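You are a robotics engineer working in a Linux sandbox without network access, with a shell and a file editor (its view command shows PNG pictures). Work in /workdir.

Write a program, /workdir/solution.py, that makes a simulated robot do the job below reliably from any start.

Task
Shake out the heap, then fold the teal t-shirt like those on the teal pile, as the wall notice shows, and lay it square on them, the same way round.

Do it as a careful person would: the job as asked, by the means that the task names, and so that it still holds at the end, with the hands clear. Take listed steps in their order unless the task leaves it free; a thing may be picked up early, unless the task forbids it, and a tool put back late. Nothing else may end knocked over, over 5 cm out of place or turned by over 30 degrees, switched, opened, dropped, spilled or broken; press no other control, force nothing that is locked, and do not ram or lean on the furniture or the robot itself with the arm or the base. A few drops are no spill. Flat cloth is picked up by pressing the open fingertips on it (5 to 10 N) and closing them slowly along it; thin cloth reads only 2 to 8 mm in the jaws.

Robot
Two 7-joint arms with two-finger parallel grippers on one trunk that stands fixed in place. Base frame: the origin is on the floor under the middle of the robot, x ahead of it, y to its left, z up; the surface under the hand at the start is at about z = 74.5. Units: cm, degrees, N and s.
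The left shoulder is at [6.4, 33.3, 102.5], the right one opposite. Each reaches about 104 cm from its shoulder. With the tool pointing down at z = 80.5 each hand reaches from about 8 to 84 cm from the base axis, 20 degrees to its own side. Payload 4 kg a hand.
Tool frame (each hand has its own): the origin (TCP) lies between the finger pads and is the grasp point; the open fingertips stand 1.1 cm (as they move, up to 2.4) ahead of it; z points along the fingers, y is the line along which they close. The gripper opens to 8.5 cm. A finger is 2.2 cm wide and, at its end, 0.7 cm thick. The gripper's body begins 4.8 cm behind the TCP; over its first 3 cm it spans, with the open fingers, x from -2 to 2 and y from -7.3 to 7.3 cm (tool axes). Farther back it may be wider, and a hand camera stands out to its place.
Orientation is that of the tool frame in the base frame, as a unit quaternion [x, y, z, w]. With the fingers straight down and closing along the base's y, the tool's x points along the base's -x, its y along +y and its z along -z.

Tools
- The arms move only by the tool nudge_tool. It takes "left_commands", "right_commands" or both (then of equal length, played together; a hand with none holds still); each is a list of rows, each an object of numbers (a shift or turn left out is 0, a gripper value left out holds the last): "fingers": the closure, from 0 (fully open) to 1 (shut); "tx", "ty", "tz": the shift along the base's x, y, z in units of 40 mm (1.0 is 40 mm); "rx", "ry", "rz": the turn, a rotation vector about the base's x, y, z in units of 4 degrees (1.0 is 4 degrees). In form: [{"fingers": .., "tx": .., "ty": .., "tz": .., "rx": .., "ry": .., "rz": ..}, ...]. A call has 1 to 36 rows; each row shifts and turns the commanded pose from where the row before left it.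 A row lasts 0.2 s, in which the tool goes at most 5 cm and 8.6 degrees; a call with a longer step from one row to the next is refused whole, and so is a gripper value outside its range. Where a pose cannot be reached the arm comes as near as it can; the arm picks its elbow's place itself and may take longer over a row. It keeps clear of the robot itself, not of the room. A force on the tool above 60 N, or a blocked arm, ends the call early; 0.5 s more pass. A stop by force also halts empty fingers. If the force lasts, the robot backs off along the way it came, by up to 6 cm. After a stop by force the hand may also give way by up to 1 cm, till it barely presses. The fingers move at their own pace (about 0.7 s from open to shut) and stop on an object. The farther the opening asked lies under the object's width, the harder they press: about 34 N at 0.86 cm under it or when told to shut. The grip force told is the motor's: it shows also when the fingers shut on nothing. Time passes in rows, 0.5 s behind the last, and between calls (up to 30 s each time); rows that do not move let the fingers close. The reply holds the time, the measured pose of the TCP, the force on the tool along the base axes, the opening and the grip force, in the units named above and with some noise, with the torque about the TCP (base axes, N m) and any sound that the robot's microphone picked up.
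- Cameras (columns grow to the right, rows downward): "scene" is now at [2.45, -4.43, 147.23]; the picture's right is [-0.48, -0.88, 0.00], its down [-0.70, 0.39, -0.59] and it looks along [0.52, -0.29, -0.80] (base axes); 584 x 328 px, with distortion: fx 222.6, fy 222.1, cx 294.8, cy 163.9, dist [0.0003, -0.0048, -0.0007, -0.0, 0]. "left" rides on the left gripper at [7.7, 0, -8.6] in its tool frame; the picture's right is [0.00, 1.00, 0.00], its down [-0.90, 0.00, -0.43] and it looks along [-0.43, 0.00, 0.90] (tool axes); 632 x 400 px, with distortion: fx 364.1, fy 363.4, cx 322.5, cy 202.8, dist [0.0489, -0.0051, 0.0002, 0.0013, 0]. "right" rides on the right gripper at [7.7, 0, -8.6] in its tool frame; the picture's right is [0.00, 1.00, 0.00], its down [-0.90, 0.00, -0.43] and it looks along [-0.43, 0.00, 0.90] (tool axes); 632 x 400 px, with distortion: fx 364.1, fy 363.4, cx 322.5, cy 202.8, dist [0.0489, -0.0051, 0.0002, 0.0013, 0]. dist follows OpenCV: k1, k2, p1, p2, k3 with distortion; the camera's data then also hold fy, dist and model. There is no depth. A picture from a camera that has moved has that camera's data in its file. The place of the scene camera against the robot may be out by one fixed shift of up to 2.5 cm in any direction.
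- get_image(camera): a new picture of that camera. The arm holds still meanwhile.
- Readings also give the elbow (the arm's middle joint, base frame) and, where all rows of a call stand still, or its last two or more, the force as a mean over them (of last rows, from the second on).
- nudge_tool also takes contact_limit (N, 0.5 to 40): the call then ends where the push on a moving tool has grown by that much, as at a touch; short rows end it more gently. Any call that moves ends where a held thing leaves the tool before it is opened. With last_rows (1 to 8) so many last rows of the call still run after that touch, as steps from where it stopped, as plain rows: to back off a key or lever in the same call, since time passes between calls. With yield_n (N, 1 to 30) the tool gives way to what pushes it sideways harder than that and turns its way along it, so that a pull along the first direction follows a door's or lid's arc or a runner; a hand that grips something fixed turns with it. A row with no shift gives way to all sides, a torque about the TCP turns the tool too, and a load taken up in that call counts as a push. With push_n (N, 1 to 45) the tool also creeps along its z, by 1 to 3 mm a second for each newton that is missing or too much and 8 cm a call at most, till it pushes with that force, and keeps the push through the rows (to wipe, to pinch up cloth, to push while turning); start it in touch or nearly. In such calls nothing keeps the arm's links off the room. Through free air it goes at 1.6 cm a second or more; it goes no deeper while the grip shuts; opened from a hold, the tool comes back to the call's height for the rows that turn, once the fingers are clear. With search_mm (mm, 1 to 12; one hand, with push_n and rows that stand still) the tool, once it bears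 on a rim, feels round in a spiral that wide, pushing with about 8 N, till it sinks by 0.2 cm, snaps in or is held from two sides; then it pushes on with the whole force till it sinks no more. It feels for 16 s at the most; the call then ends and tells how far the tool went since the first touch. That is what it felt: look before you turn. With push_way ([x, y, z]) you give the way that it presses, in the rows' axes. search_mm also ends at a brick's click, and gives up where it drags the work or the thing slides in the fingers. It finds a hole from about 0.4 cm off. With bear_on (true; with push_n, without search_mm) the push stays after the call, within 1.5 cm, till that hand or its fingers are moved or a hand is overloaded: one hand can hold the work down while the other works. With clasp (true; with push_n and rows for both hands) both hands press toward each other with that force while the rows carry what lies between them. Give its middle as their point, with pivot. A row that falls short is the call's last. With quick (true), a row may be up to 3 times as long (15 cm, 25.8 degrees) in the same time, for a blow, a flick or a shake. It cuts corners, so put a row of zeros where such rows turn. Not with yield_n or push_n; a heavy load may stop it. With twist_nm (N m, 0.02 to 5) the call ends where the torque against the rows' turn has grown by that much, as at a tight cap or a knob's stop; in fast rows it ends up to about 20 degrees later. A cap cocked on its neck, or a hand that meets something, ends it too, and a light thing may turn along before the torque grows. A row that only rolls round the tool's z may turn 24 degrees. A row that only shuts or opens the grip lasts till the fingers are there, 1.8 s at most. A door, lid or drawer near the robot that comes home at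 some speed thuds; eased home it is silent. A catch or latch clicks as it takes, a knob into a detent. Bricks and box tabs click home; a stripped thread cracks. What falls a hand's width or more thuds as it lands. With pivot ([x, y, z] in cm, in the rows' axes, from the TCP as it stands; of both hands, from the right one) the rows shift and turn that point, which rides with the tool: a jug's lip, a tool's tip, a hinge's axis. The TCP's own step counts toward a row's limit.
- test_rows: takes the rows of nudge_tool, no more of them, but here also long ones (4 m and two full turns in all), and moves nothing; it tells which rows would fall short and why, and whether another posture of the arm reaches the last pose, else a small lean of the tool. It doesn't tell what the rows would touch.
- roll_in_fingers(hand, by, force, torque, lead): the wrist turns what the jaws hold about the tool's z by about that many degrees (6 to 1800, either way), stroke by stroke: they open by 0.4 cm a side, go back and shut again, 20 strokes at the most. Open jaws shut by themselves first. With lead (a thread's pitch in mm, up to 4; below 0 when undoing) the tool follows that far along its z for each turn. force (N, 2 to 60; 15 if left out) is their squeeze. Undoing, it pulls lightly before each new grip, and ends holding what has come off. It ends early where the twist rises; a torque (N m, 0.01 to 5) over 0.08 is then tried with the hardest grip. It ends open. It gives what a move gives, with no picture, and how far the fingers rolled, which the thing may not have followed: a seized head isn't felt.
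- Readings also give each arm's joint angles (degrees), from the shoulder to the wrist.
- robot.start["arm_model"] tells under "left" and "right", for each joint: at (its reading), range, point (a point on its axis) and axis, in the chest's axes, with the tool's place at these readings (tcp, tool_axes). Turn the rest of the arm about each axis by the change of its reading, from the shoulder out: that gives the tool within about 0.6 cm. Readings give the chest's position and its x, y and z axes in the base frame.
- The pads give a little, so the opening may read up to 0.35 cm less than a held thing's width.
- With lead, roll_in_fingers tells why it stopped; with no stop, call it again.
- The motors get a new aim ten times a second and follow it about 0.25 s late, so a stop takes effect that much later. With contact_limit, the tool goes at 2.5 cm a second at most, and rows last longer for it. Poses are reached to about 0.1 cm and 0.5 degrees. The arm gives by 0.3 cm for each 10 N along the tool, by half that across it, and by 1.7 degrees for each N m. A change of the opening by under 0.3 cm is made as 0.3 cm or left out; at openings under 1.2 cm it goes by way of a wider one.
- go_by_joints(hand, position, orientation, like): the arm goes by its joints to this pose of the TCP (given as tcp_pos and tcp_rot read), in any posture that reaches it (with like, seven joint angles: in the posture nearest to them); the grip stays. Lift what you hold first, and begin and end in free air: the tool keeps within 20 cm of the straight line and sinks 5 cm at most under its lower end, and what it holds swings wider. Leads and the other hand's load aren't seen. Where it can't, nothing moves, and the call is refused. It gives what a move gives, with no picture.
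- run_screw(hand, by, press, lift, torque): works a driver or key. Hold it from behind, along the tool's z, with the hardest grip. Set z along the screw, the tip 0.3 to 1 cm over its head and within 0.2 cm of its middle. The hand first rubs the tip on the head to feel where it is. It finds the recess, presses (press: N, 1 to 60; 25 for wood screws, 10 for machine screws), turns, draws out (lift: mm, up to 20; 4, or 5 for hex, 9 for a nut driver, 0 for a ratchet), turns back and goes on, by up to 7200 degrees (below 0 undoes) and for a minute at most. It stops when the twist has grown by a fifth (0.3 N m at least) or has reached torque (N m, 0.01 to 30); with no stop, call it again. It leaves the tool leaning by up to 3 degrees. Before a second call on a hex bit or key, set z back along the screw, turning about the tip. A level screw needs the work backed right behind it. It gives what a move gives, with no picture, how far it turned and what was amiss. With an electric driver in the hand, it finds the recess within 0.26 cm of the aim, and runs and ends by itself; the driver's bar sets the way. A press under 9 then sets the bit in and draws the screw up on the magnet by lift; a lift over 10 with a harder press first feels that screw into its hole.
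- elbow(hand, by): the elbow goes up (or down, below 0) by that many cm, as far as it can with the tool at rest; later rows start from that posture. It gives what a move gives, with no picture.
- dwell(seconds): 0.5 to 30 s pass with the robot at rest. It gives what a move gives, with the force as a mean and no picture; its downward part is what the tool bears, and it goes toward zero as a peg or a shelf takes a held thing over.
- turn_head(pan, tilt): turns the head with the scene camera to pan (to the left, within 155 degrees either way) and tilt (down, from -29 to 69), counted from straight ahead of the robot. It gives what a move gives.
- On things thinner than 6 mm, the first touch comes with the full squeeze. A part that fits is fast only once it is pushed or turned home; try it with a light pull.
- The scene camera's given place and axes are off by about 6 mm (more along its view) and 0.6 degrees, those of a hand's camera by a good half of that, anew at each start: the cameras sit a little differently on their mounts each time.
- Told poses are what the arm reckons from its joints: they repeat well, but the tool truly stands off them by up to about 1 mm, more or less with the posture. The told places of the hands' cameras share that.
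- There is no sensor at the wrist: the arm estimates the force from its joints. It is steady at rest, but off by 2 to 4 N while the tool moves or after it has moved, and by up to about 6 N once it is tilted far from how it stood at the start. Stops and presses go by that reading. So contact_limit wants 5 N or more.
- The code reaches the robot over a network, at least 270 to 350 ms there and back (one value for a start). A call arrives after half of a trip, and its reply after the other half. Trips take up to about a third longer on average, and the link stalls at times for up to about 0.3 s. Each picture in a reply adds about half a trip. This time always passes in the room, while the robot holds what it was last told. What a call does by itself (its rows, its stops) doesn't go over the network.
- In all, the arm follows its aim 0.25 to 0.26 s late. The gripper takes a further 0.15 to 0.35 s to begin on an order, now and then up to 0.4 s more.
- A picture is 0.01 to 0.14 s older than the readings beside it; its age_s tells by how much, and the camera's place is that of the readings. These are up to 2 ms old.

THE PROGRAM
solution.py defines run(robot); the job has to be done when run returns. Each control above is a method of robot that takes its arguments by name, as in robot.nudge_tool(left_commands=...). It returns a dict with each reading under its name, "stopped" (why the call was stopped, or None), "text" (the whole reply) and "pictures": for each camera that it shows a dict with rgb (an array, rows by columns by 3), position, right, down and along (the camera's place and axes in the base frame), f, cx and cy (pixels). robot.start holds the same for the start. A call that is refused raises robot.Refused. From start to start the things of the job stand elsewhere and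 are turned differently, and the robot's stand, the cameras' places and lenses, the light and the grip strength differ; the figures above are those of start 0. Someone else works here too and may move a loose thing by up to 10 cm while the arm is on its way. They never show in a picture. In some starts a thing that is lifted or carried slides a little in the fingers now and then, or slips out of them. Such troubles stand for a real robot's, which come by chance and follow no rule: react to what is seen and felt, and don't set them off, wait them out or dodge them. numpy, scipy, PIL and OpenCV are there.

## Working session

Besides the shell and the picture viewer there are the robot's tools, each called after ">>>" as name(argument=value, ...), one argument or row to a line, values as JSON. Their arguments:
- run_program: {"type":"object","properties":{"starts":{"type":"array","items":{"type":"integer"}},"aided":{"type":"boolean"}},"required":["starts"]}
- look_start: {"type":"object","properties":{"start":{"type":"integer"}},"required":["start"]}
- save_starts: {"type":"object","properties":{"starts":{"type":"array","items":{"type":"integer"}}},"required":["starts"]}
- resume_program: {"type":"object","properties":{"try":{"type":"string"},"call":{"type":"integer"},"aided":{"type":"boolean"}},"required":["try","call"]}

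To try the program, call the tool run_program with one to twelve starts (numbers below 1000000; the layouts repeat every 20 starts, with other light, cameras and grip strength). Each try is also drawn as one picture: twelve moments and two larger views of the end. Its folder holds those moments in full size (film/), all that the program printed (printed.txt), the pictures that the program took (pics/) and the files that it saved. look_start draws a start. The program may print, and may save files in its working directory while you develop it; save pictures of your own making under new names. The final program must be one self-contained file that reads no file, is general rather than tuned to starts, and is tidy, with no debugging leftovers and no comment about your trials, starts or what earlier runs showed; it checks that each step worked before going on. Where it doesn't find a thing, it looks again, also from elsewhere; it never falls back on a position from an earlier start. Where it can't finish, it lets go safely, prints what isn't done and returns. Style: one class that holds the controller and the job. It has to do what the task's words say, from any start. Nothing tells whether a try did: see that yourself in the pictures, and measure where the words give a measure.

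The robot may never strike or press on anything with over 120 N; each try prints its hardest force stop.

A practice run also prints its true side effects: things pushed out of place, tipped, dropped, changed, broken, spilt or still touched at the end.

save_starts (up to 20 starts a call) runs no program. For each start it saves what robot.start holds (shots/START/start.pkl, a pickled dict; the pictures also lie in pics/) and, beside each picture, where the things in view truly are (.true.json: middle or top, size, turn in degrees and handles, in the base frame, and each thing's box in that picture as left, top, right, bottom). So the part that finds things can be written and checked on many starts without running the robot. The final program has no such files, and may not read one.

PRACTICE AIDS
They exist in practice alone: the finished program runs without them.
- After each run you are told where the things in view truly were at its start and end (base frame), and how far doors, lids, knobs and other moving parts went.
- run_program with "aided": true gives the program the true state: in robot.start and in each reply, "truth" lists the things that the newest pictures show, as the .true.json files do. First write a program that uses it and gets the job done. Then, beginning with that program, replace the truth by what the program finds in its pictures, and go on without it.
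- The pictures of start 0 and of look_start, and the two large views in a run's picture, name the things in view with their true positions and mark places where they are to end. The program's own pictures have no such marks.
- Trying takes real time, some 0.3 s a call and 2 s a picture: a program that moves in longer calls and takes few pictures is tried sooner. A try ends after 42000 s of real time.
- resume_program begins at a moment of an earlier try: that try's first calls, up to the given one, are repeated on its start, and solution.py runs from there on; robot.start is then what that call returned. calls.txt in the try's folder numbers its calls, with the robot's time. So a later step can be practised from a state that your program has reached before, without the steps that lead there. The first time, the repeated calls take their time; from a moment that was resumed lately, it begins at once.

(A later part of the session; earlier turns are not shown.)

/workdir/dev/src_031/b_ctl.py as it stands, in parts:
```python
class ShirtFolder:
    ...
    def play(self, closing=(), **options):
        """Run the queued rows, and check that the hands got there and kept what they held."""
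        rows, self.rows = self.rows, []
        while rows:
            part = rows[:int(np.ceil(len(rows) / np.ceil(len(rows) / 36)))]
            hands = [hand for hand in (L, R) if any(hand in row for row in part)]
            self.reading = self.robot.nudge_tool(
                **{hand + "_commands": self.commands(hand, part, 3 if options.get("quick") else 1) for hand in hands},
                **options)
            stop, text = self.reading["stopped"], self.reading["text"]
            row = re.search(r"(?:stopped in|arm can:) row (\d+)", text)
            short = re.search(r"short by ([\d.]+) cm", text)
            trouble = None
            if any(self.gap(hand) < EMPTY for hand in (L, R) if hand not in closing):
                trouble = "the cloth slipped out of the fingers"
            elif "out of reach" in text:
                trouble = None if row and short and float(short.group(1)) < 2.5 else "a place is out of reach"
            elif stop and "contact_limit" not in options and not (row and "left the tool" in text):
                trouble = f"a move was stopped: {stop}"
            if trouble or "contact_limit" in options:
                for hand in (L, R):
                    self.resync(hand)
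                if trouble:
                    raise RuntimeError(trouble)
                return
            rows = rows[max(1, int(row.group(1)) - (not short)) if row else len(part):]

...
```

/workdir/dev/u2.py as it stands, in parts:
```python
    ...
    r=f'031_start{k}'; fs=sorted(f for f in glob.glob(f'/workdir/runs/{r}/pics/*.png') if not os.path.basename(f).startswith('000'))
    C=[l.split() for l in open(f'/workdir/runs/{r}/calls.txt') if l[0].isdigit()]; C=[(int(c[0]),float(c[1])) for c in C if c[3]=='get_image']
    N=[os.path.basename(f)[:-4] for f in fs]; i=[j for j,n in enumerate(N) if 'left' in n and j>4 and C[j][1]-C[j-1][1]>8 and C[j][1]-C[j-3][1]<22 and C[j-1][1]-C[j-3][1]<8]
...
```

View /workdir/runs/031_start70/film.png

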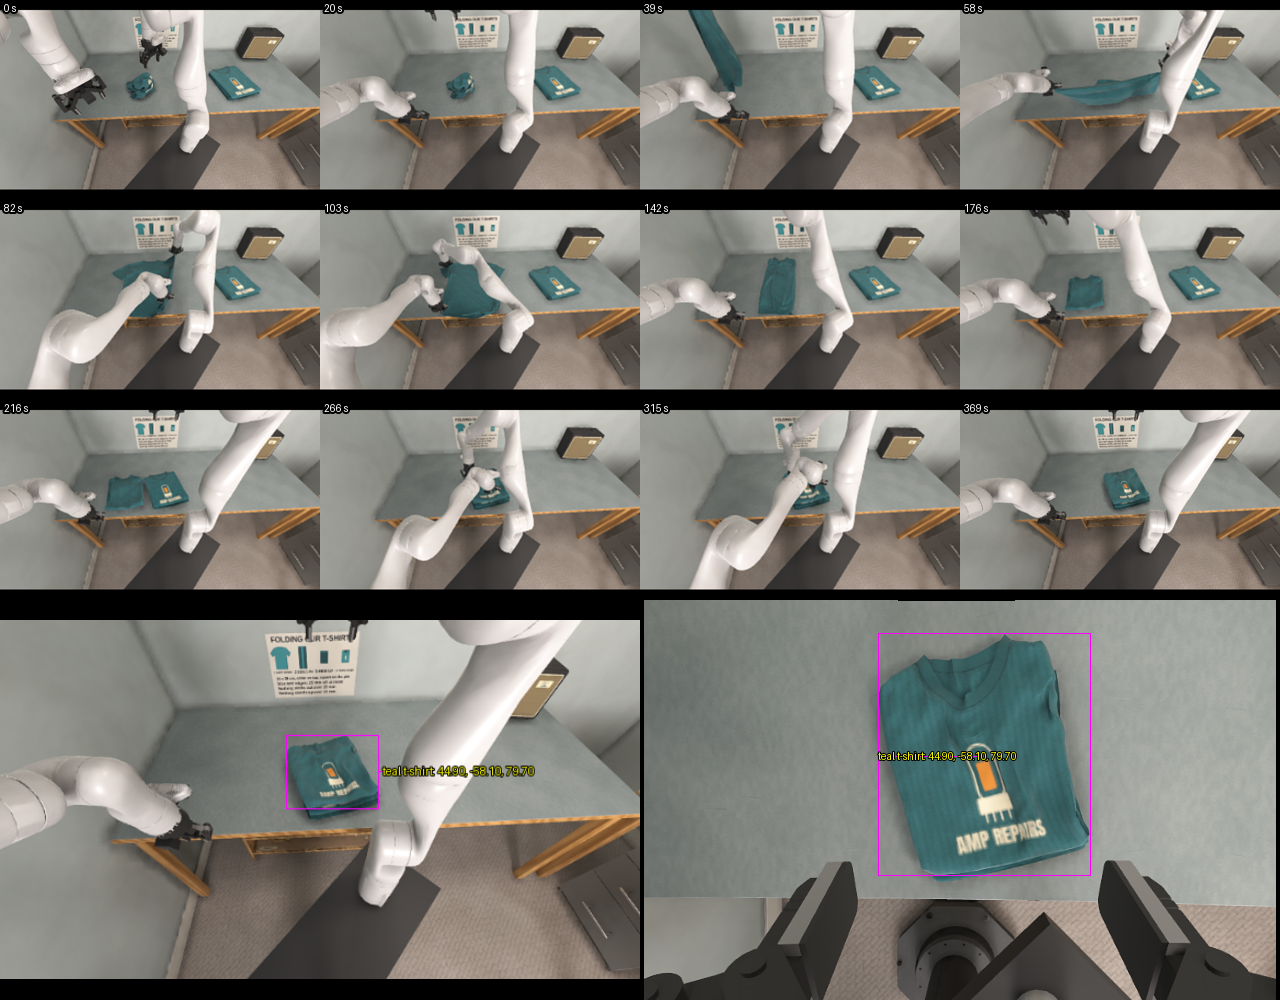

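```bash
cd /workdir/runs; tail -52 031_start70/calls.txt | tr '\n' ';'; echo; ls 031_start70/pics | tail -8; ls 031_start70/film; echo; grep -h -A1 "out of reach" 0{27,28,29,30}_start*/log.txt | cut -c1-260 | head -30; echo; for k in 64 71 75; do echo == $k; awk '$2>255 && $2<375' 031_start$k/calls.txt | tr '\n' ';' | sed 's/nudge_tool/n/g; s/get_image/P/g; s/ s / /g'; echo; done
```

```text
85 258.7 s nudge_tool;86 266.3 s nudge_tool;87 273.0 s nudge_tool;88 274.0 s nudge_tool;89 279.0 s nudge_tool;90 281.2 s nudge_tool;91 282.8 s nudge_tool;92 285.0 s nudge_tool;93 287.2 s nudge_tool;94 288.2 s nudge_tool;95 290.5 s nudge_tool;96 292.7 s nudge_tool;97 293.8 s nudge_tool;98 296.0 s nudge_tool;99 298.2 s nudge_tool;100 299.3 s nudge_tool;101 301.5 s nudge_tool;102 303.8 s nudge_tool;103 304.8 s nudge_tool;104 307.0 s nudge_tool;105 309.2 s nudge_tool;106 310.2 s nudge_tool;107 312.5 s nudge_tool;108 314.7 s nudge_tool;109 315.7 s nudge_tool;110 318.0 s nudge_tool;111 320.2 s nudge_tool;112 321.2 s nudge_tool;113 323.5 s nudge_tool;114 325.7 s nudge_tool;115 326.7 s nudge_tool;116 328.9 s nudge_tool;117 331.2 s nudge_tool;118 332.2 s nudge_tool;119 334.4 s nudge_tool;120 336.7 s nudge_tool;121 337.7 s nudge_tool;122 340.0 s nudge_tool;123 342.2 s nudge_tool;124 347.7 s nudge_tool;125 348.7 s nudge_tool;126 352.7 s nudge_tool;127 355.5 s nudge_tool;128 355.8 s get_image;129 360.9 s go_by_joints;130 362.1 s nudge_tool;131 362.4 s get_image;132 363.8 s nudge_tool;133 364.1 s get_image;134 365.5 s nudge_tool;135 365.8 s get_image;136 368.3 s nudge_tool;
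161_right.json
161_right.png
164_right.json
164_right.png
166_right.json
166_right.png
168_right.json
168_right.png
00_0s.png
01_20s.png
02_39s.png
03_58s.png
04_82s.png
05_103s.png
06_142s.png
07_176s.png
08_216s.png
09_266s.png
10_315s.png
11_369s.png

   ! left hand out of reach, approached as far as the arm can: row 4 (row 4: the arm would meet the other arm; short by 2.1 cm and 2.0 degrees)
#34[109.9|4196] lay_face_down<attempt(15) L[-33.   56.1   3.5] F[ 0 -1  0] g0.32 q41,59,2,58,-5,43,8 R[-36.1 105.9   5.4] F[-1  0  3] g0.47 q-7,79,-9,29,43,29,-43
--
   ! left hand out of reach, approached as far as the arm can: row 8 (row 8: the arm would meet the other arm; short by 1.0 cm and 0.0 degrees)
#75[233.9|8006] look<check_stack(18) L[30.3 62.9  9.1] F[-2 -1  0] g2.05 q76,82,-30,29,78,16,-93 R[27.5 84.2 12.8] F[0 0 0] g2.05 q-92,67,-62,58,20,81,14
   ! left hand out of reach, approached as far as the arm can: row 1 (row 1: the arm would meet the other arm; short by 3.9 cm and 0.0 degrees)
== let_go
--
   ! left hand out of reach, approached as far as the arm can: row 6 (row 6: the arm would meet the other arm; short by 2.6 cm and 1.0 degrees)
== let_go
--
   ! left hand out of reach, approached as far as the arm can: row 6 (row 6: the arm would meet the other arm; short by 2.5 cm and 1.0 degrees)
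A step went wrong (check stack: a place is out of reach).
== clear_pile
--
   ! left hand out of reach, approached as far as the arm can: row 6 (row 6: the arm would meet the other arm; short by 1.3 cm and 3.0 degrees)
#75[223.7|7577] look<check_stack(20) L[28.  61.3  8. ] F[ 0 -3  0] g2.04 q80,77,-4,31,18,19,-57 R[27.1 84.8  8.1] F[-2  0  0] g2.04 q-91,70,-59,59,20,77,14
   ! left hand out of reach, approached as far as the arm can: row 1 (row 1: the arm would meet the other arm; short by 2.9 cm and 7.0 degrees)
== let_go
--
   ! left hand out of reach, approached as far as the arm can: row 6 (row 6: the arm would meet the other arm; short by 3.7 cm and 1.0 degrees)
== let_go
--
   ! left hand out of reach, approached as far as the arm can: row 6 (row 6: the arm would meet the other arm; short by 3.5 cm and 1.0 degrees)
A step went wrong (check stack: a place is out of reach).
== clear_pile
--
   ! left hand out of reach, approached as far as the arm can: row 10 (row 10: the arm would meet the other arm; short by 0.9 cm and 2.0 degrees)
#75[226.9|6261] pinch<turn_over(4) L[-32.5  57.2   1. ] F[ 2 -1  4] g5.61 R[-37.1  76.9   1.3] F[0 0 6] g5.55

== 64
85 256.1 n;86 257.1 n;87 264.6 n;88 271.0 n;89 272.0 n;90 277.9 n;91 280.6 n;92 283.9 n;93 284.2 P;94 288.2 n;95 290.6 n;96 291.6 n;97 294.8 n;98 297.4 n;99 299.7 n;100 306.1 n;101 308.7 n;102 312.0 n;103 312.3 P;104 315.1 go_by_joints;105 318.7 n;106 321.5 n;107 327.6 n;108 331.8 n;109 332.2 P;110 336.7 n;111 337.1 P;112 339.3 go_by_joints;113 341.8 n;114 342.1 P;115 346.2 n;116 349.6 n;117 354.1 n;118 359.2 n;119 365.0 n;120 365.4 P;121 368.8 n;122 369.9 n;123 373.0 n;
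== 71
82 255.4 n;83 255.8 P;84 260.8 n;85 261.9 n;86 268.7 n;87 275.2 n;88 276.2 n;89 282.4 n;90 284.9 n;91 287.7 n;92 288.0 P;93 290.2 go_by_joints;94 294.1 n;95 296.9 n;96 299.1 n;97 305.6 n;98 308.9 n;99 312.3 n;100 312.6 P;101 315.7 go_by_joints;102 319.4 n;103 322.1 n;104 328.2 n;105 332.0 n;106 332.4 P;107 336.1 n;108 338.7 n;109 341.0 n;110 344.6 n;111 345.0 P;112 350.2 n;113 350.5 P;114 353.4 go_by_joints;115 355.9 n;116 356.4 P;117 359.3 n;118 359.8 P;119 362.3 n;120 362.7 P;121 366.9 n;122 369.6 n;123 374.4 n;
== 75
89 255.6 n;90 258.4 n;91 264.1 n;92 265.5 n;93 269.2 n;94 269.5 P;95 273.4 n;96 276.8 n;97 280.0 n;98 284.3 n;99 284.6 P;100 288.7 n;101 289.0 P;102 292.5 go_by_joints;103 295.9 n;104 296.2 P;105 297.7 go_by_joints;106 299.1 n;107 299.4 P;108 302.6 n;109 302.8 P;110 306.8 n;111 309.6 n;112 315.9 n;113 321.7 n;114 327.6 n;115 327.9 P;116 331.2 n;117 334.0 n;118 339.3 n;119 344.3 n;120 344.6 P;121 348.5 n;122 350.9 n;123 353.7 n;124 360.6 n;125 367.3 n;126 367.6 P;127 370.0 n;128 370.3 P;129 373.1 n;130 373.4 P;
```

```bash
cd /workdir/runs; for d in 029_start* 030_start*; do echo -n "$d: "; grep -A3 -E "pinch<lay_by_a_side\(8\)" $d/log.txt | grep -E "^#" | sed -n 2p | sed 's/ q[-0-9,]*//g' | cut -c1-170; done; cat /workdir/dev/mock.py
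```

```text
029_start40: #24[77.3|3885] look<find_side(33) L[-2.9 55.4 20.9] F[-2  0 -1] g0.55 R[  5.8 104.7  24.3] F[ 3 -2  0] g0.41
029_start41: #22[72.3|4194] look<find_side(33) L[-2.9 55.8 21.4] F[ 2  6 -2] g0.61 R[  5.7 104.5  24.2] F[ -3 -10  -1] g0.32
029_start42: #26[82.8|3989] look<find_side(33) L[-2.9 55.5 21.3] F[1 3 2] g0.53 R[  5.7 104.6  24.4] F[-4 -6  0] g0.34
029_start43: #25[82.6|4024] look<find_side(33) L[-3.  55.4 21. ] F[ 0 -1 -1] g0.36 R[  6.1 104.7  24.1] F[ 0 -4 -3] g0.65
029_start44: #25[80.9|4035] look<find_side(33) L[-3.  55.6 21.3] F[1 2 0] g0.65 R[  5.9 104.7  24.4] F[-1 -2 -3] g0.36
029_start45: #22[73.3|3699] look<find_side(33) L[-3.  55.4 21. ] F[-1  2  0] g0.56 R[  5.8 104.7  24.1] F[1 3 2] g0.49
029_start46: #26[76.7|4237] look<find_side(33) L[-2.9 55.4 21. ] F[1 0 0] g0.48 R[  5.9 104.7  24.2] F[-1 -2  0] g0.54
029_start47: #25[81.9|4053] look<find_side(33) L[-2.9 55.7 21.4] F[1 8 2] g0.36 R[  5.7 104.4  24.1] F[ 0 -5  1] g0.36
029_start48: #22[70.7|3914] look<find_side(33) L[-2.9 55.5 21. ] F[3 0 1] g0.60 R[  5.8 104.7  24.2] F[0 1 0] g0.44
029_start49: #24[78.6|4071] look<find_side(33) L[-2.8 55.3 20.8] F[-1  1  1] g0.46 R[  5.9 104.7  24.1] F[ 0  0 -3] g0.27
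029_start50: #47[150.8|7282] look<find_side(34) L[-2.9 55.7 21.3] F[0 6 1] g0.50 R[  5.9 104.7  24.2] F[ 0 -6  0] g0.32
029_start51: #23[71.6|3774] look<find_side(33) L[-2.9 55.3 20.9] F[-4 -1 -1] g0.39 R[  6.  104.7  24. ] F[-1  0 -2] g0.39
030_start52: #26[79.9|3413] look<find_side(33) L[-2.8 55.3 20.9] F[ 0  1 -2] g0.53 R[  6.  104.8  24.3] F[-2  2 -2] g0.44
030_start53: #24[77.2|3278] look<find_side(33) L[-2.9 55.3 20.9] F[0 3 1] g0.51 R[  5.8 104.9  24.2] F[ 2 -1 -1] g0.35
030_start54: #24[77.0|3435] look<find_side(34) L[-2.9 56.1 21.5] F[ 2 13  1] g0.51 R[  5.5 104.3  24. ] F[ -1 -15   0] g0.40
030_start55: #23[76.9|3385] look<find_side(33) L[-2.9 55.4 21. ] F[2 0 0] g0.61 R[  5.8 104.7  24.2] F[1 0 0] g0.49
030_start56: #25[74.9|2957] pinch<lay_by_a_side(1) R[-13.8  81.6   1.9] F[ 0  2 -2] g0.20
030_start57: #25[80.4|3487] look<find_side(33) L[-2.9 55.6 21.2] F[-1  6  3] g0.40 R[  5.8 104.6  24.2] F[-1 -4 -2] g0.36
030_start58: #25[80.3|3363] look<find_side(33) L[-3.  55.4 20.9] F[-1  0  2] g0.56 R[  6.  104.8  24.2] F[-2  0  0] g0.48
030_start59: #25[77.0|3704] look<find_side(33) L[ 0.  55.4 18.2] F[2 1 0] g0.65 R[  9.4 104.8  20.8] F[-1  0  0] g0.27
030_start60: #24[78.1|3367] look<find_side(33) L[-2.9 55.8 21.4] F[2 9 4] g0.67 R[  5.7 104.5  24.2] F[ 0 -8 -1] g0.36
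030_start61: #26[83.0|3628] look<find_side(33) L[-3.1 56.7 22. ] F[ 4 28  0] g0.83 R[  5.1 103.5  23.8] F[ -6 -32   0] g0.38
030_start62: #24[79.3|3272] look<find_side(33) L[-3.  55.4 20.9] F[ 1  1 -1] g0.61 R[  5.9 104.7  24.1] F[1 0 0] g0.48
030_start63: #26[78.2|3495] look<find_side(33) L[-2.9 55.3 21. ] F[ 1  1 -2] g0.69 R[  6.1 104.7  24.1] F[-2  1  3] g0.69
import sys,os,importlib.util,pickle
sys.path.insert(0,'/workdir/dev')
from kin import *
class Mock:
    class Refused(Exception): pass
    def __init__(s,n):
        s.start=pickle.load(open(f'/workdir/shots/{n%20}/start.pkl','rb')); s.arm={h:Arm(s.start,h) for h in('left','right')}
        s.q={h:s.arm[h].q0.copy() for h in s.arm}; s.t=0; s.gap={h:8.5 for h in s.arm}; s.note=''
    def rep(s):
        r={'t':s.t,'stopped':None,'text':s.note,'pictures':{}}; s.note=''; s.t+=.4
        for h,a in s.arm.items():
            p,R,P,_=a.fk(s.q[h]); r.update({h+'_tcp_pos':p,h+'_tcp_rot':Rot.from_matrix(R).as_quat(),h+'_ft_force':np.zeros(3),h+'_finger_gap':s.gap[h],h+'_joint angles':s.q[h],h+'_elbow':P[3]})
        return r
    def nudge_tool(s,left_commands=None,right_commands=None,quick=False,**kw):
        C={h:r for h,r in (('left',left_commands),('right',right_commands)) if r}; n=len(next(iter(C.values()))); assert n<=36; cur={h:s.arm[h].fk(s.q[h])[:2] for h in C}; s.clear=(99,); s.j6=[999,-999]; s.dq=0
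        for i in range(n):
            for h in C:
                r=C[h][i]; p,R=cur[h]
                d=4*np.array([r.get(k,0) for k in('tx','ty','tz')]); w=4*np.array([r.get(k,0) for k in('rx','ry','rz')]); k=3 if quick else 1
                if np.linalg.norm(d)>5*k or np.linalg.norm(w)>8.6*k: raise s.Refused(f'long row {h} {i} {d} {w}')
                p=p+d; R=Rot.from_rotvec(np.radians(w)).as_matrix()@R; cur[h]=p,R; q0=s.q[h]
                s.q[h],e,er,_=s.arm[h].ik(p,R,s.q[h],n=12,up=.02); s.dq=max(s.dq,np.abs(s.q[h]-q0).max()); s.j6=[min(s.j6[0],s.q[h][5]),max(s.j6[1],s.q[h][5])]
                if e>.5 or er>2: s.note+=f'{h} out of reach row {i} {e:.1f} {er:.1f}\n'
                if 'fingers' in r: s.gap[h]=max(.4,8.5*(1-r['fingers']))
            if os.environ.get('ROWS') and os.environ['ROWS'] in [f.name for f in __import__('traceback').extract_stack()]: print('     ',i,*[(toT(cur[h][0]).round(),s.q[h].round().astype(int)) for h in C],clearance(s.arm,s.q['left'],s.q['right'])[0])
            s.clear=min(s.clear,(*map(float,clearance(s.arm,s.q['left'],s.q['right'])),i))
            if s.note: break
        s.t+=.2*n+.5; return s.rep()
    def go_by_joints(s,hand,position,orientation,like=None):
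        s.q[hand],e,er,_=s.arm[hand].ik(np.array(position),Rot.from_quat(orientation).as_matrix(),like,up=0); assert e<.3; s.t+=3; return s.rep()
    def turn_head(s,pan,tilt): s.t+=1.5; return s.rep()
    def dwell(s,seconds): s.t+=seconds; return s.rep()
    def get_image(s,camera): s.t+=.5; return {'pictures':{camera:s.start['pictures']['scene']}}
if __name__=='__main__':
    os.environ['START']=sys.argv[1]
    sp=importlib.util.spec_from_file_location('sol','/workdir/solution.py'); m=importlib.util.module_from_spec(sp); sp.loader.exec_module(m); m.run(Mock(int(sys.argv[1])))
    if os.path.exists('/workdir/dev/batch.t0'): os.remove('/workdir/dev/batch.t0')
```

```bash
cd /workdir/dev; diff <(cat src_030/*.py) <(cat src_031/*.py) | cut -c1-170 | head -330
```

```text
37c37
< LEFT_PART = np.array([11.8, 12.9])      # how much of that lies left of the shirt's middle; turning over evens it out
---
> LEFT_PART = np.array([11.8, 12.5])      # how much of that lies left of the shirt's middle; turning over evens it out
42,44c42
< ATTEMPTS, LAYS, PATIENCE = 8, 3, 650    # no new attempt is begun after PATIENCE seconds
< 
< HEM_SHIFT, SWEEP, CORNER = 1.2, 0, (2.35, 5.5)
---
> ATTEMPTS, LAYS, PATIENCE = 12, 3, 650   # no new attempt is begun after PATIENCE seconds
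239c237,238
<     mask = labels == labels.flat[np.argmin(np.where(large[labels], np.hypot(MAP_U - near[0], MAP_V - near[1]), 1e9))]
---
>     off = np.where(large[labels], np.hypot(MAP_U - near[0], MAP_V - near[1]), np.inf)
>     mask = labels == labels.flat[np.argmin(off)]
269c268,269
<             frames = frames - np.linalg.solve(normal, np.einsum("gp,gpi,gp->gi", weight, rate, miss)[..., None])[..., 0]
---
>             pull = np.einsum("gp,gpi,gp->gi", weight, rate, miss)
>             frames = frames - np.linalg.solve(normal, pull[..., None])[..., 0]
294a295,301
> def grain(picture):
>     """The fine pattern of the cloth in a hand's picture, with bold edges toned down."""
>     shade = np.log(picture["rgb"].astype(np.float32).sum(2) + 10)
>     fine = blurred(shade, .7) - blurred(shade, 3)
>     return unhidden(picture, OPEN) * fine / np.sqrt(blurred(fine ** 2, 2) + 1e-6)
> 
> 
300c307
<     places = np.dstack(np.meshgrid(np.arange(-WIDTH / 2, WIDTH / 2, .2), np.arange(-LENGTH / 2, LENGTH / 2, .2)))
---
>     places = np.dstack(np.meshgrid(*(np.arange(-half, half, .2) for half in HALF - (1, 2.7))))
302,303c309
<     shades = [np.log(picture["rgb"].astype(np.float32).sum(2) + 10) for picture in pictures]
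<     grains = [blurred(shade, .7) - blurred(shade, 4) for shade in shades]
---
>     grains = [grain(picture) for picture in pictures]
307,311c313,327
<         seen = [cv2.remap(grain, *project(picture, points), cv2.INTER_LINEAR) for picture, grain in zip(pictures, grains)]
<         power = [np.sqrt(blurred(grain ** 2, 3.5) + 1e-9) for grain in seen]
<         agreement.append(sum(blurred(seen[i] * seen[j], 3.5) / (power[i] * power[j])
<                              for i in range(len(seen)) for j in range(i)))
<     return places, ndimage.median_filter(heights[ndimage.gaussian_filter(np.array(agreement), (1, 2, 2)).argmax(0)], 7)
---
>         seen = [cv2.remap(pattern, *project(picture, points), cv2.INTER_LINEAR)
>                 for picture, pattern in zip(pictures, grains)]
>         agreement.append(sum(seen[i] * seen[j] for i in range(len(seen)) for j in range(i)))
>     best = ndimage.gaussian_filter(np.array(agreement), (1, 5, 5)).argmax(0)
>     return places, blurred(ndimage.median_filter(heights[best], 9), 2)
> 
> 
> def humps(places, heights):
>     """The tops of the humps that stand out of a relief, the highest first."""
>     tops = (heights == ndimage.maximum_filter(heights, 25)) & (heights > np.median(heights) + 1.4)
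>     spots = []
>     for spot in places[tops][np.argsort(-heights[tops])]:
>         if all(np.linalg.norm(spot - other) > 3 for other in spots):
>             spots.append(spot)
>     return spots[:5]
382c398,399
<         return np.array(self.reading[hand + "_tcp_pos"]), Rotation.from_quat(self.reading[hand + "_tcp_rot"]).as_matrix()
---
>         axes = Rotation.from_quat(self.reading[hand + "_tcp_rot"]).as_matrix()
>         return np.array(self.reading[hand + "_tcp_pos"]), axes
498,499c515,517
<         pitch = np.arctan2(np.hypot(*wrist[:2]), wrist[2]) - np.arctan2(np.sin(bend), UPPER_ARM / FOREARM + np.cos(bend))
<         swing = np.degrees(np.arctan2(FOREARM * np.sin(bend) * np.sin(np.radians(roll)), np.hypot(*wrist[:2])))
---
>         out = np.hypot(*wrist[:2])
>         pitch = np.arctan2(out, wrist[2]) - np.arctan2(np.sin(bend), UPPER_ARM / FOREARM + np.cos(bend))
>         swing = np.degrees(np.arctan2(FOREARM * np.sin(bend) * np.sin(np.radians(roll)), out))
502,503c520,522
<             self.reading = self.robot.go_by_joints(hand=hand, position=list(self.reading[hand + "_tcp_pos"]),
<                                                    orientation=list(self.reading[hand + "_tcp_rot"]), like=like.tolist())
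---
>             self.reading = self.robot.go_by_joints(
>                 hand=hand, position=list(self.reading[hand + "_tcp_pos"]),
>                 orientation=list(self.reading[hand + "_tcp_rot"]), like=like.tolist())
523c542,543
<             down = {hand: np.clip(n / 18, -1, self.poses[hand][2] - lowest[hand]) for hand, n in lack.items() if abs(n) > 5}
---
>             down = {hand: np.clip(newtons / 18, -1, self.poses[hand][2] - lowest[hand])
>                     for hand, newtons in lack.items() if abs(newtons) > 5}
530c550
<     def pinch(self, grips, force=8.0, rise=2.0, sweep=0.0):
---
>     def pinch(self, grips, force=8.0, rise=2.0):
546,547d565
<             if sweep:
<                 self.go({hand: shifted(self.poses[hand], sweep * unit(grips[hand]["closing"])) for hand in spots}, step=1)
609c627
<         if np.linalg.norm(tail - self.poses[R][:2]) < 52:
---
>         if np.linalg.norm(tail - self.poses[R][:2]) < 58:
619,620c637,638
<                  R: [pose((right - 2, 78), 25, 90, 30), pose((right, 89), 53.5, 112, 70), pose((right, 89), 45, 108, 60),
<                      pose((right, 63), 13, 80, 5), pose((right, 58), 5, 70, 0)]})
---
>                  R: [pose((right - 2, 78), 25, 90, 30), pose((right, 89), 53.5, 112, 70),
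>                      pose((right, 89), 45, 108, 60), pose((right, 63), 13, 80, 5), pose((right, 58), 5, 70, 0)]})
637c655
<         if share < max(.5, other_share):
---
>         if share < max(.5, other_share) or frame[2] < -65:
644,645c662,666
<         self.go(abreast([pose((-28, 52), 24, 90, 35), pose((-32, 45), 58, 92, 55)],
<                         [pose((-20, 0), 30, 95, 50), pose((-42, 0), 69.5, 122, 80)], span))
---
>         self.go(abreast([pose((-28, 52), 24, 90, 35)], [pose((-20, 0), 30, 95, 50)], span))
>         self.play()
>         tension = AXES[1] @ np.subtract(self.reading["left_ft_force"], self.reading["right_ft_force"]) / 2
>         span -= np.clip((tension - 4) / 7, 0, 5)
>         self.go(abreast([pose((-32, 45), 58, 92, 55)], [pose((-42, 0), 69.5, 122, 80)], span))
670c691,692
<         near = dict(at=found.corner - 1.1 * found.side * unit(turn), closing=turn - 20 * (found.side > 0), gap=4.5, pitch=10)
---
>         near = dict(at=found.corner - 1.1 * found.side * unit(turn), closing=turn - 20 * (found.side > 0),
>                     gap=4.5, pitch=10)
697c719
<         ends = abreast([pose((u - 2.5, v + .3), 2, 90, 15)], [pose((u + 3.2, 0), 2.8, 98, 40)], span - .3)
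---
>         ends = abreast([pose((u - 2.5, v + .3), 2, 90, 15)], [pose((u + 2.4, 0), 2.8, 98, 40)], span - .3)
720c742,743
<             paths[hand] = arc(self.poses[hand], np.r_[place(line, ends[hand]), height, -lean_u, lean_v, 180 - heading], rise)
---
>             mirrored = np.r_[place(line, ends[hand]), height, -lean_u, lean_v, 180 - heading]
>             paths[hand] = arc(self.poses[hand], mirrored, rise)
753a777,778
>         at_hem, at_chest = (rim[np.abs(rim[:, 1] - y) < .6, 0].min() for y in (marks[L][1] + 2.5, top - 10))
>         inset = np.clip(2.7 + at_chest - at_hem, 0, 2.7)    # turning over shifts the hem to the left
764c789,790
<         frame, share = fit(self.shirt_in(view, place(expected, [WIDTH / 2, top - 6])), shoulders, around(expected, 3, 4))
---
>         cloth = self.shirt_in(view, place(expected, [WIDTH / 2, top - 6]))
>         frame, share = fit(cloth, shoulders, around(expected, 3, 4))
768,769c794,795
<         self.go({hand: [pose(place(frame, [x + HEM_SHIFT, 2 * fold - 2 - y - short]), height, 90, lean, self.poses[hand][5])
<                         for short, height, lean in ((11.5, 16, 10), (0, 3, 0 if hand == L else -20))]
---
>         self.go({hand: [pose(place(frame, [x + inset, 2 * fold - y - short]), height, 90, lean, self.poses[hand][5])
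>                         for short, height, lean in ((13.5, 16, 10), (2, 3, 0 if hand == L else -20))]
831c857,858
<                 self.push_pile(np.r_[(self.pile + goal)[:2] / 2, (self.pile[2] + 2 * bearing(goal - self.pile) + goal[2]) / 4])
---
>                 turn = (self.pile[2] + 2 * bearing(goal - self.pile) + goal[2]) / 4
>                 self.push_pile(np.r_[(self.pile + goal)[:2] / 2, turn])
845c872
<     def slide(self, start, goal, marks, height, force):
---
>     def slide(self, start, goal, marks, height):
853c880
<         self.bear(starts, force)
---
>         self.bear(starts, 8)
861c888
<         self.slide(frame, PACKAGE, {L: (5, 4.5) - size / 2, R: (6.5, 24) - size / 2}, .6, 8)
---
>         self.slide(frame, PACKAGE, {L: (5, 4.5) - size / 2, R: (6.5, 24) - size / 2}, .6)
879,880c906,907
<                 (L, 8 - size / 2, frame[2] + 45, *CORNER, dict(scoop=22, pitch=10), (-3.2, .9)),
<                 (R, (0, 24 - size[1] / 2), frame[2], 2.35, 5.5, dict(scoop=18, pitch=25), (.7, .9))):
---
>                 (L, 8 - size / 2, frame[2] + 45, 1.7, 4.3, dict(scoop=22, pitch=10), (-2.3, .9)),
>                 (R, (0, 24 - size[1] / 2), frame[2], 2.35, 5.5, dict(scoop=18, pitch=25), (1.6, .9))):
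884,886c911,914
<             grips[hand] = dict(lean, at=edge + bite * unit(inward), closing=inward, gap=gap, heading=inward + 90, firm=True)
<             ends[hand] = place(self.pile, within(frame, edge + (bite + gap / 2 - 2.75) * unit(inward)) * [-1, 1] + beyond)
<         self.pinch(grips, force=9, rise=1.5, sweep=SWEEP)
---
>             at = edge + bite * unit(inward)
>             grips[hand] = dict(lean, at=at, closing=inward, gap=gap, heading=inward + 90, firm=True)
>             ends[hand] = place(self.pile, within(frame, at + (gap / 2 - 2.75) * unit(inward)) * [-1, 1] + beyond)
>         self.pinch(grips, force=9, rise=1.5)
892c920,921
<             paths[R].append(pose_from(np.r_[far[:2] + share * (ends[R] - far[:2]), height], over @ attitude(far), far[5]))
---
>             tips = np.r_[far[:2] + share * (ends[R] - far[:2]), height]
>             paths[R].append(pose_from(tips, over @ attitude(far), far[5]))
912c941
<             if not 1.2 < np.abs(within(self.pile, place(frame, corners)) - corners).max() < 8:
---
>             if not 1.6 < np.abs(within(self.pile, place(frame, corners)) - corners).max() < 8:
916c945,955
<             self.slide(frame, self.pile, marks, PILE_TOP + .8, 5)
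---
>             self.slide(frame, self.pile, marks, PILE_TOP + .6)
> 
>     def pat(self, spots, gap):
>         """Press the fingertips on the stack at these places in the pile's frame."""
>         for spot in spots:
>             down = stance(R, place(self.pile, spot), self.pile[2], gap, PILE_TOP + .45)
>             self.go({R: shifted(down, up=6)}, gaps={R: gap})
>             self.go({R: down}, step=2.1)
>             self.creep({R: gap}, 1, up=.01)
>             self.go({R: shifted(down, up=6)}, step=3.1)
>         self.play()
918,919c957,958
<     def check_stack(self):
<         """See that the shirt lies square and smooth on the pile, with its print in the middle."""
---
>     def survey_stack(self):
>         """Look at the stack from three places: its patch and its relief."""
923c962
<         for way, up in ((10, 0), -12), ((-20, 0), 0):
---
>         for way, up in ((10, -3), -10), ((-20, 0), 0):
927,932c966,981
<         places, heights = relief(pictures, self.pile)
<         inner = np.all(np.abs(places) < HALF - 2.5, axis=-1) & (places[..., 1] < 6)
<         faults = {"it overhangs the pile": (np.abs(self.pile_shape[0]) - HALF).max() > 2.5,
<                   "it leaves part of the pile bare": np.mean(heights[inner] > .5) < .95,
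<                   "its collar is off the middle": abs(within(self.pile, cloth.ink).mean(0)[0]) > 3,
<                   "part of it stands up": np.percentile(heights, 99) - np.median(heights) > 1.9}
---
>         return (cloth, *relief(pictures, self.pile))
> 
>     def smooth_stack(self):
>         """Pat the shirt flat, and see that it lies square on the pile with its print in the middle."""
>         self.pat([(0, 7), *((x, y) for x in (-8.8, 8.5) for y in (12, 6.5, 1, -4.5, -10, -15))], gap=5)
>         cloth, places, heights = self.survey_stack()
>         for _ in range(2):
>             spots = humps(places, heights)
>             if spots:
>                 self.pat(spots, gap=2.5)
>                 cloth, places, heights = self.survey_stack()
>         inner = np.all(np.abs(places) < HALF - 3, axis=-1) & (places[..., 1] < 6)
>         faults = {"it overhangs the pile": (np.abs(self.pile_shape[0]) - HALF).max() > 2.7,
>                   "it leaves part of the pile bare": np.mean(heights[inner] > .3) < .88,
>                   "its collar is off the middle": abs(within(self.pile, cloth.ink).mean(0)[0]) > 3.5,
>                   "part of it stands up": np.percentile(heights, 99) - np.median(heights) > 2.3}
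969c1018
<         """Take the shirt off the pile again, if it lies there: by an end that trails, or by a shoulder."""
---
>         """Take the shirt off the pile again, if it lies there: by an end that trails, or by the nape."""
978c1027
<             grip = dict(at=tip - 3 * unit(outward(cloth, tip)), closing=outward(cloth, tip) + 90, height=.4)
---
>             grip = dict(at=tip - 3 * unit(outward(cloth, tip)), closing=outward(cloth, tip) + 90, gap=6, height=.4)
980,981c1029,1030
<             grip = dict(at=place(self.pile, [9, 12]), closing=self.pile[2] + 90, height=PILE_TOP + .5)
<         self.pinch({R: dict(grip, gap=6)})
---
>             grip = dict(at=place(self.pile, [0, 14]), closing=self.pile[2], gap=4.5, height=PILE_TOP + .2)
>         self.pinch({R: grip})
992c1041
<         except (RuntimeError, self.robot.Refused) as error:
---
>         except (RuntimeError, ValueError, self.robot.Refused) as error:
1016c1065
<                 self.slide_package, self.fetch_pile, self.turn_over, self.square_up, self.check_stack)
---
>                 self.slide_package, self.fetch_pile, self.turn_over, self.square_up, self.smooth_stack)
```

```bash
cd /workdir/runs; for d in 028_start* 029_start* 030_start*; do echo -n "$d: "; grep -E "pile \[" $d/log.txt | grep -oE "pile \[[^]]*\]" | uniq | head -2 | tr '\n' ' '; grep -E "^#[0-9]+ pic" $d/log.txt | grep -oE "neck \[[^]]*\]" | uniq | head -3 | tr '\n' ' '; echo; done; grep -h "left the tool" 0{27,28,29,30}_start*/log.txt | sort | uniq -c | sort -rn | head; grep -B1 "left the tool" 0{27,28,29,30}_start*/log.txt | grep "#" | sed 's/ q[-0-9,]*//g' | cut -c1-200
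```

```text
028_start16: pile [61.4 76.4 -4.8] pile [61.8 77.2 -3. ] neck [-11.9  63.5   0.5] neck [14.4 62.2  0.2] neck [22.  73.9  0.2] 
028_start17: pile [59.1 80.4 16. ] pile [59.6 80.4 18. ] neck [-11.9  63.5   0.5] neck [13.6 58.2  0.2] neck [23.1 71.5  0.2] 
028_start18: pile [ 59.6  84.2 -13. ] pile [ 59.9  84.2 -11. ] neck [-10.   83.7   0.5] neck [13.2 64.2  1.9] neck [19.7 73.1  0.2] 
028_start19: pile [49.2 75.4  5.8] pile [49.1 75.6  4.6] neck [-10.   83.7   0.5] neck [11.6 62.2  0.2] neck [17.3 73.4  0.2] 
028_start20: pile [65.9 76.8 -5.3] pile [65.7 76.2 -4. ] neck [-10.   83.7   0.5] neck [13.8 59.   0.2] neck [21.1 73.1  0.2] 
028_start21: pile [64.1 78.3  0.3] pile [64.  78.6  1. ] neck [-11.9  63.5   0.5] neck [11.4 63.   0.2] neck [21.3 70.5  0.2] 
028_start22: pile [66.  76.6 10. ] pile [65.9 76.7 11. ] neck [-11.9  63.5   0.5] neck [10.9 61.8  0.2] neck [20.3 73.3  0.2] 
028_start23: pile [52.5 71.6 -2.1] pile [52.9 71.4 -0.7] neck [-10.   83.7   0.5] neck [12.7 56.4  0.3] neck [21.1 72.5  0.2] 
028_start26: pile [55.  84.   8.3] pile [54.4 84.  10. ] neck [-10.   83.7   0.5] neck [10.6 62.6  0.2] neck [20.2 75.4  0.2] 
028_start28: pile [64.5 77.9 -0.5] pile [64.4 77.3  1. ] neck [-10.   83.7   0.5] neck [11.3 62.8  0.2] neck [22.1 71.3  0.2] 
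028_start32: pile [ 52.8  81.  -22.9] pile [ 52.6  80.2 -21. ] neck [-10.   83.7   0.5] neck [15.1 60.7  0.2] neck [22.5 73.1  0.2] 
028_start33: pile [53.1 75.7 -9.9] pile [52.9 75.8 -9. ] neck [-11.9  63.5   0.5] neck [ 9.3 73.1  0.2] neck [12.1 80.7  0.2] 
029_start40: pile [65.5 76.2 -5.1] pile [65.7 76.2 -4. ] neck [-10.   83.7   0.5] neck [11.9 60.4  0.5] neck [21.4 73.8  0.2] 
029_start41: pile [64.3 78.9 -0. ] pile [64.  78.6  1. ] neck [-11.9  63.5   0.5] neck [11.5 56.1  0.1] neck [21.9 70.7  0.2] 
029_start42: pile [65.8 77.  10. ] pile [65.9 76.7 11. ] neck [-11.9  63.5   0.5] neck [13.2 63.6  0.7] neck [23.9 70.3  0.2] 
029_start43: pile [53.3 71.6 -2.2] pile [53.1 71.2  0. ] neck [-10.   83.7   0.5] neck [ 9.3 58.2  1.4] neck [20.  73.5  0.2] 
029_start44: pile [ 62.4  75.9 -14.5] pile [ 63.1  75.5 -13. ] neck [-11.9  63.5   0.5] neck [13.8 59.   0.3] neck [21.9 72.4  0.2] 
029_start45: pile [62.2 83.6  6.1] pile [61.9 83.4  8. ] neck [-10.   83.7   0.5] neck [12.2 55.9  0.2] neck [21.4 73.5  0.2] 
029_start46: pile [53.9 83.8  8.8] pile [53.8 83.9  8.2] neck [-10.   83.7   0.5] neck [15.1 60.2  0.2] neck [21.2 73.   0.2] 
029_start47: pile [65.8 83.   8.2] pile [66.  83.2 10. ] neck [-11.9  63.5   0.5] neck [12.7 55.3  0.1] neck [22.1 71.1  0.2] 
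029_start48: pile [65.1 77.3 -0.4] pile [64.4 77.3  1. ] neck [-10.   83.7   0.5] neck [11.8 58.9  0.2] neck [21.1 73.7  0.2] 
029_start49: pile [62.  82.5 11.1] pile [61.7 82.7 12. ] neck [-10.   83.7   0.5] neck [14.5 62.6  0.2] neck [25.6 72.   0.2] 
029_start50: pile [65.9 78.  13.2] pile [65.7 77.9 15. ] neck [-11.9  63.5   0.5] neck [10.1 64.3  0.1] neck [ 0.1 61.   0.3] 
029_start51: pile [67.2 78.  14.1] pile [67.5 77.3 15. ] neck [-10.   83.7   0.5] neck [16.3 66.2  0.2] neck [23.2 74.7  0.2] 
030_start52: pile [ 53.   80.6 -22.9] pile [ 52.6  80.2 -21. ] neck [-10.   83.7   0.5] neck [11.7 64.4  1.1] neck [25.4 72.2  0.2] 
030_start53: pile [52.5 76.5 -9.9] pile [52.9 75.8 -9. ] neck [-11.9  63.5   0.5] neck [11.  57.2  0.1] neck [19.8 73.7  0.2] 
030_start54: pile [58.  73.5  4.2] pile [58.2 73.2  6. ] neck [-11.9  63.5   0.5] neck [ 8.2 63.1  0.2] neck [ 9.8 67.1  0.2] 
030_start55: pile [63.6 71.6  5.3] pile [63.1 71.6  6. ] neck [-10.   83.7   0.5] neck [13.2 61.8  0.2] neck [23.4 74.3  0.2] 
030_start56: pile [61.  77.2 -5. ] pile [61.8 77.2 -3. ] neck [-11.9  63.5   0.5] neck [13.4 61.2  0.2] neck [17.3 74.   0.2] 
030_start57: pile [59.4 80.7 16.9] pile [59.6 80.4 18. ] neck [-11.9  63.5   0.5] neck [12.9 56.5  0.2] neck [22.9 71.7  0.2] 
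030_start58: pile [ 59.8  84.3 -12.5] pile [ 59.9  84.2 -11. ] neck [-10.   83.7   0.5] neck [15.3 61.8  0.2] neck [24.  72.3  0.2] 
030_start59: pile [49.3 76.5  4. ] pile [49.1 76.5  4. ] neck [-10.   83.7   0.5] neck [12.9 65.7  0.2] neck [17.3 73.8  0.2] 
030_start60: pile [65.2 76.4 -5.5] pile [65.7 76.2 -4. ] neck [-10.   83.7   0.5] neck [12.3 63.8  0.3] neck [20.4 72.8  0.2] 
030_start61: pile [63.2 78.8 -0.1] pile [64.  78.6  1. ] neck [-11.9  63.5   0.5] neck [12.  59.5  0.1] neck [16.3 68.9  0.3] 
030_start62: pile [65.8 77.3  9.4] pile [65.9 76.7 11. ] neck [-11.9  63.5   0.5] neck [15.2 59.9  0.2] neck [20.6 75.1  0.2] 
030_start63: pile [52.5 71.9 -2. ] pile [52.7 71.6 -1.3] neck [-10.   83.7   0.5] neck [10.1 61.6  0.6] neck [21.5 74.7  0.2] 
     28    ! stopped in row 6 (right hand): the held thing left the tool; the commanded pose is now the measured one
      1    ! stopped in row 8 (right hand): the held thing left the tool; the commanded pose is now the measured one
      1    ! stopped in row 5 (right hand): the held thing left the tool; the commanded pose is now the measured one
      1    ! stopped in row 3 (right hand): the held thing left the tool; the commanded pose is now the measured one
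027_start10/log.txt-#23[70.9|2706] pinch<lay_by_a_side(6) R[-7.2 80.9  1.3] F[ 1 -1  1] g1.65
027_start10/log.txt-#46[141.3|5415] pinch<hang_and_shake(6) R[-22.6  52.7   1.5] F[ 0 -1  0] g0.25
027_start10/log.txt-#86[274.2|10364] pinch<lay_by_a_side(6) R[-9.2 81.9  1.4] F[1 0 0] g0.00
027_start11/log.txt-#87[262.5|8469] pinch<clear_pile(6) R[ 1.3 86.2  5.1] F[2 2 2] g0.25
027_start13/log.txt-#21[64.2|2716] pinch<lay_by_a_side(6) R[-7.3 80.7  1.5] F[1 0 1] g0.23
027_start13/log.txt-#38[112.3|3594] pinch<hang_and_shake(6) R[-20.   56.5   1.4] F[0 0 1] g1.88
027_start13/log.txt-#50[153.8|5927] pinch<lay_by_a_side(6) R[-6.1 83.3  1.4] F[0 0 1] g0.26
027_start13/log.txt-#66[198.5|6809] pinch<hang_and_shake(6) R[13.1 53.5  1.4] F[-1  1  1] g0.26
027_start14/log.txt-#85[250.8|8095] pinch<clear_pile(6) R[ 1.8 86.9  5.3] F[2 1 0] g0.00
027_start14/log.txt-#89[257.6|8333] pinch<clear_pile(6) R[ 1.9 86.8  4.9] F[ 0  1 -1] g0.36
027_start4/log.txt-#35[105.4|3279] pinch<hang_and_shake(6) R[-28.   90.2   1.8] F[ 1 -1  0] g2.37
027_start6/log.txt-#23[69.5|2639] pinch<lay_by_a_side(6) R[-11.5  82.7   1.4] F[1 0 1] g0.29
027_start6/log.txt-#49[142.5|4726] pinch<hang_and_shake(6) R[10.5 53.4  2.1] F[ 0  0 -1] g2.13
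027_start6/log.txt-#52[148.0|4969] pinch<hang_and_shake(6) R[10.4 53.4  1.1] F[-1  0  0] g2.24
027_start6/log.txt-#92[274.1|10376] pinch<lay_by_a_side(6) R[-16.4  77.4   1.4] F[0 0 0] g0.21
027_start7/log.txt-#53[162.9|5258] pinch<hang_and_shake(6) R[ 0.1 52.9  1.4] F[ 0 -1 -2] g1.92
027_start8/log.txt-#76[246.8|8856] pinch<lay_by_a_side(6) R[-8.1 83.3  1.3] F[-2  0 -1] g1.17
027_start9/log.txt-#38[121.6|4355] pinch<fold_right_side(6) L[ 8.5 52.1  0.7] F[-1  1  4] g0.23 R[26.3 92.7  0.2] F[0 1 4] g0.00
027_start9/log.txt-#69[215.2|6749] pinch<turn_over(6) L[-30.7  56.7   1.5] F[1 2 0] g1.92 R[-34.5  78.2   1.5] F[-2  1  2] g0.52
028_start18/log.txt-#23[68.0|2779] pinch<lay_by_a_side(6) R[-9.8 84.3  1. ] F[ 1 -1 -1] g1.92
028_start19/log.txt-#26[72.0|2631] pinch<lay_by_a_side(6) R[-12.8  84.    1.3] F[ 0 -2  0] g0.92
028_start19/log.txt-#45[113.5|3801] pinch<hang_and_shake(6) R[29.4 57.1  1.2] F[ 0 -2 -1] g2.11
028_start19/log.txt-#57[157.2|6465] pinch<lay_by_a_side(6) R[-12.7  82.9   1.4] F[ 0 -1  0] g0.13
028_start19/log.txt-#60[162.7|6765] pinch<lay_by_a_side(6) R[-12.8  82.9   0.9] F[ 1 -2  1] g2.09
028_start23/log.txt-#15[33.1|703] pinch<hang_and_shake(6) R[-1.6 68.2  1.2] F[-1  1  1] g1.31
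028_start26/log.txt-#23[68.9|2486] pinch<lay_by_a_side(6) R[-9.4 83.9  1.5] F[1 1 1] g0.19
028_start32/log.txt-#23[67.1|3170] pinch<lay_by_a_side(6) R[-6.2 85.1  1.3] F[1 2 2] g0.32
028_start32/log.txt-#74[216.5|6905] pinch<hang_and_shake(6) R[18.  89.9  1.3] F[ 1  1 -1] g0.32
028_start33/log.txt-#91[289.7|8502] pinch<lay_by_a_side(6) R[-14.8  84.8   1.2] F[-2  0 -2] g1.84
030_start56/log.txt-#24[73.1|2865] pinch<lay_by_a_side(8) R[-13.6  81.6   1.5] F[-1  1  0] g1.33
030_start56/log.txt-#147[459.1|10716] look<view_pile(13) R[-10.1  73.9  11.1] F[-1  0  0] g8.53
```

```bash
cd /workdir/dev; for k in 65; do awk '$2>300 && $2<420' ../runs/031_start$k/calls.txt | grep image | tr '\n' ';'; done; C=4 SC=1.1 BOX="(-62,44,40,121)" python3 u1.py 64:330:343 65:355:385 71:330:358 75:470:560
```

```text
95 300.3 s get_image;96 301.0 s get_image;98 303.2 s get_image;100 305.6 s get_image;103 314.5 s get_image;105 317.8 s get_image;107 320.1 s get_image;109 322.6 s get_image;112 331.5 s get_image;114 335.9 s get_image;116 338.1 s get_image;118 340.6 s get_image;121 345.5 s get_image;129 374.4 s get_image;135 396.2 s get_image;137 400.9 s get_image;140 406.0 s get_image;7
```

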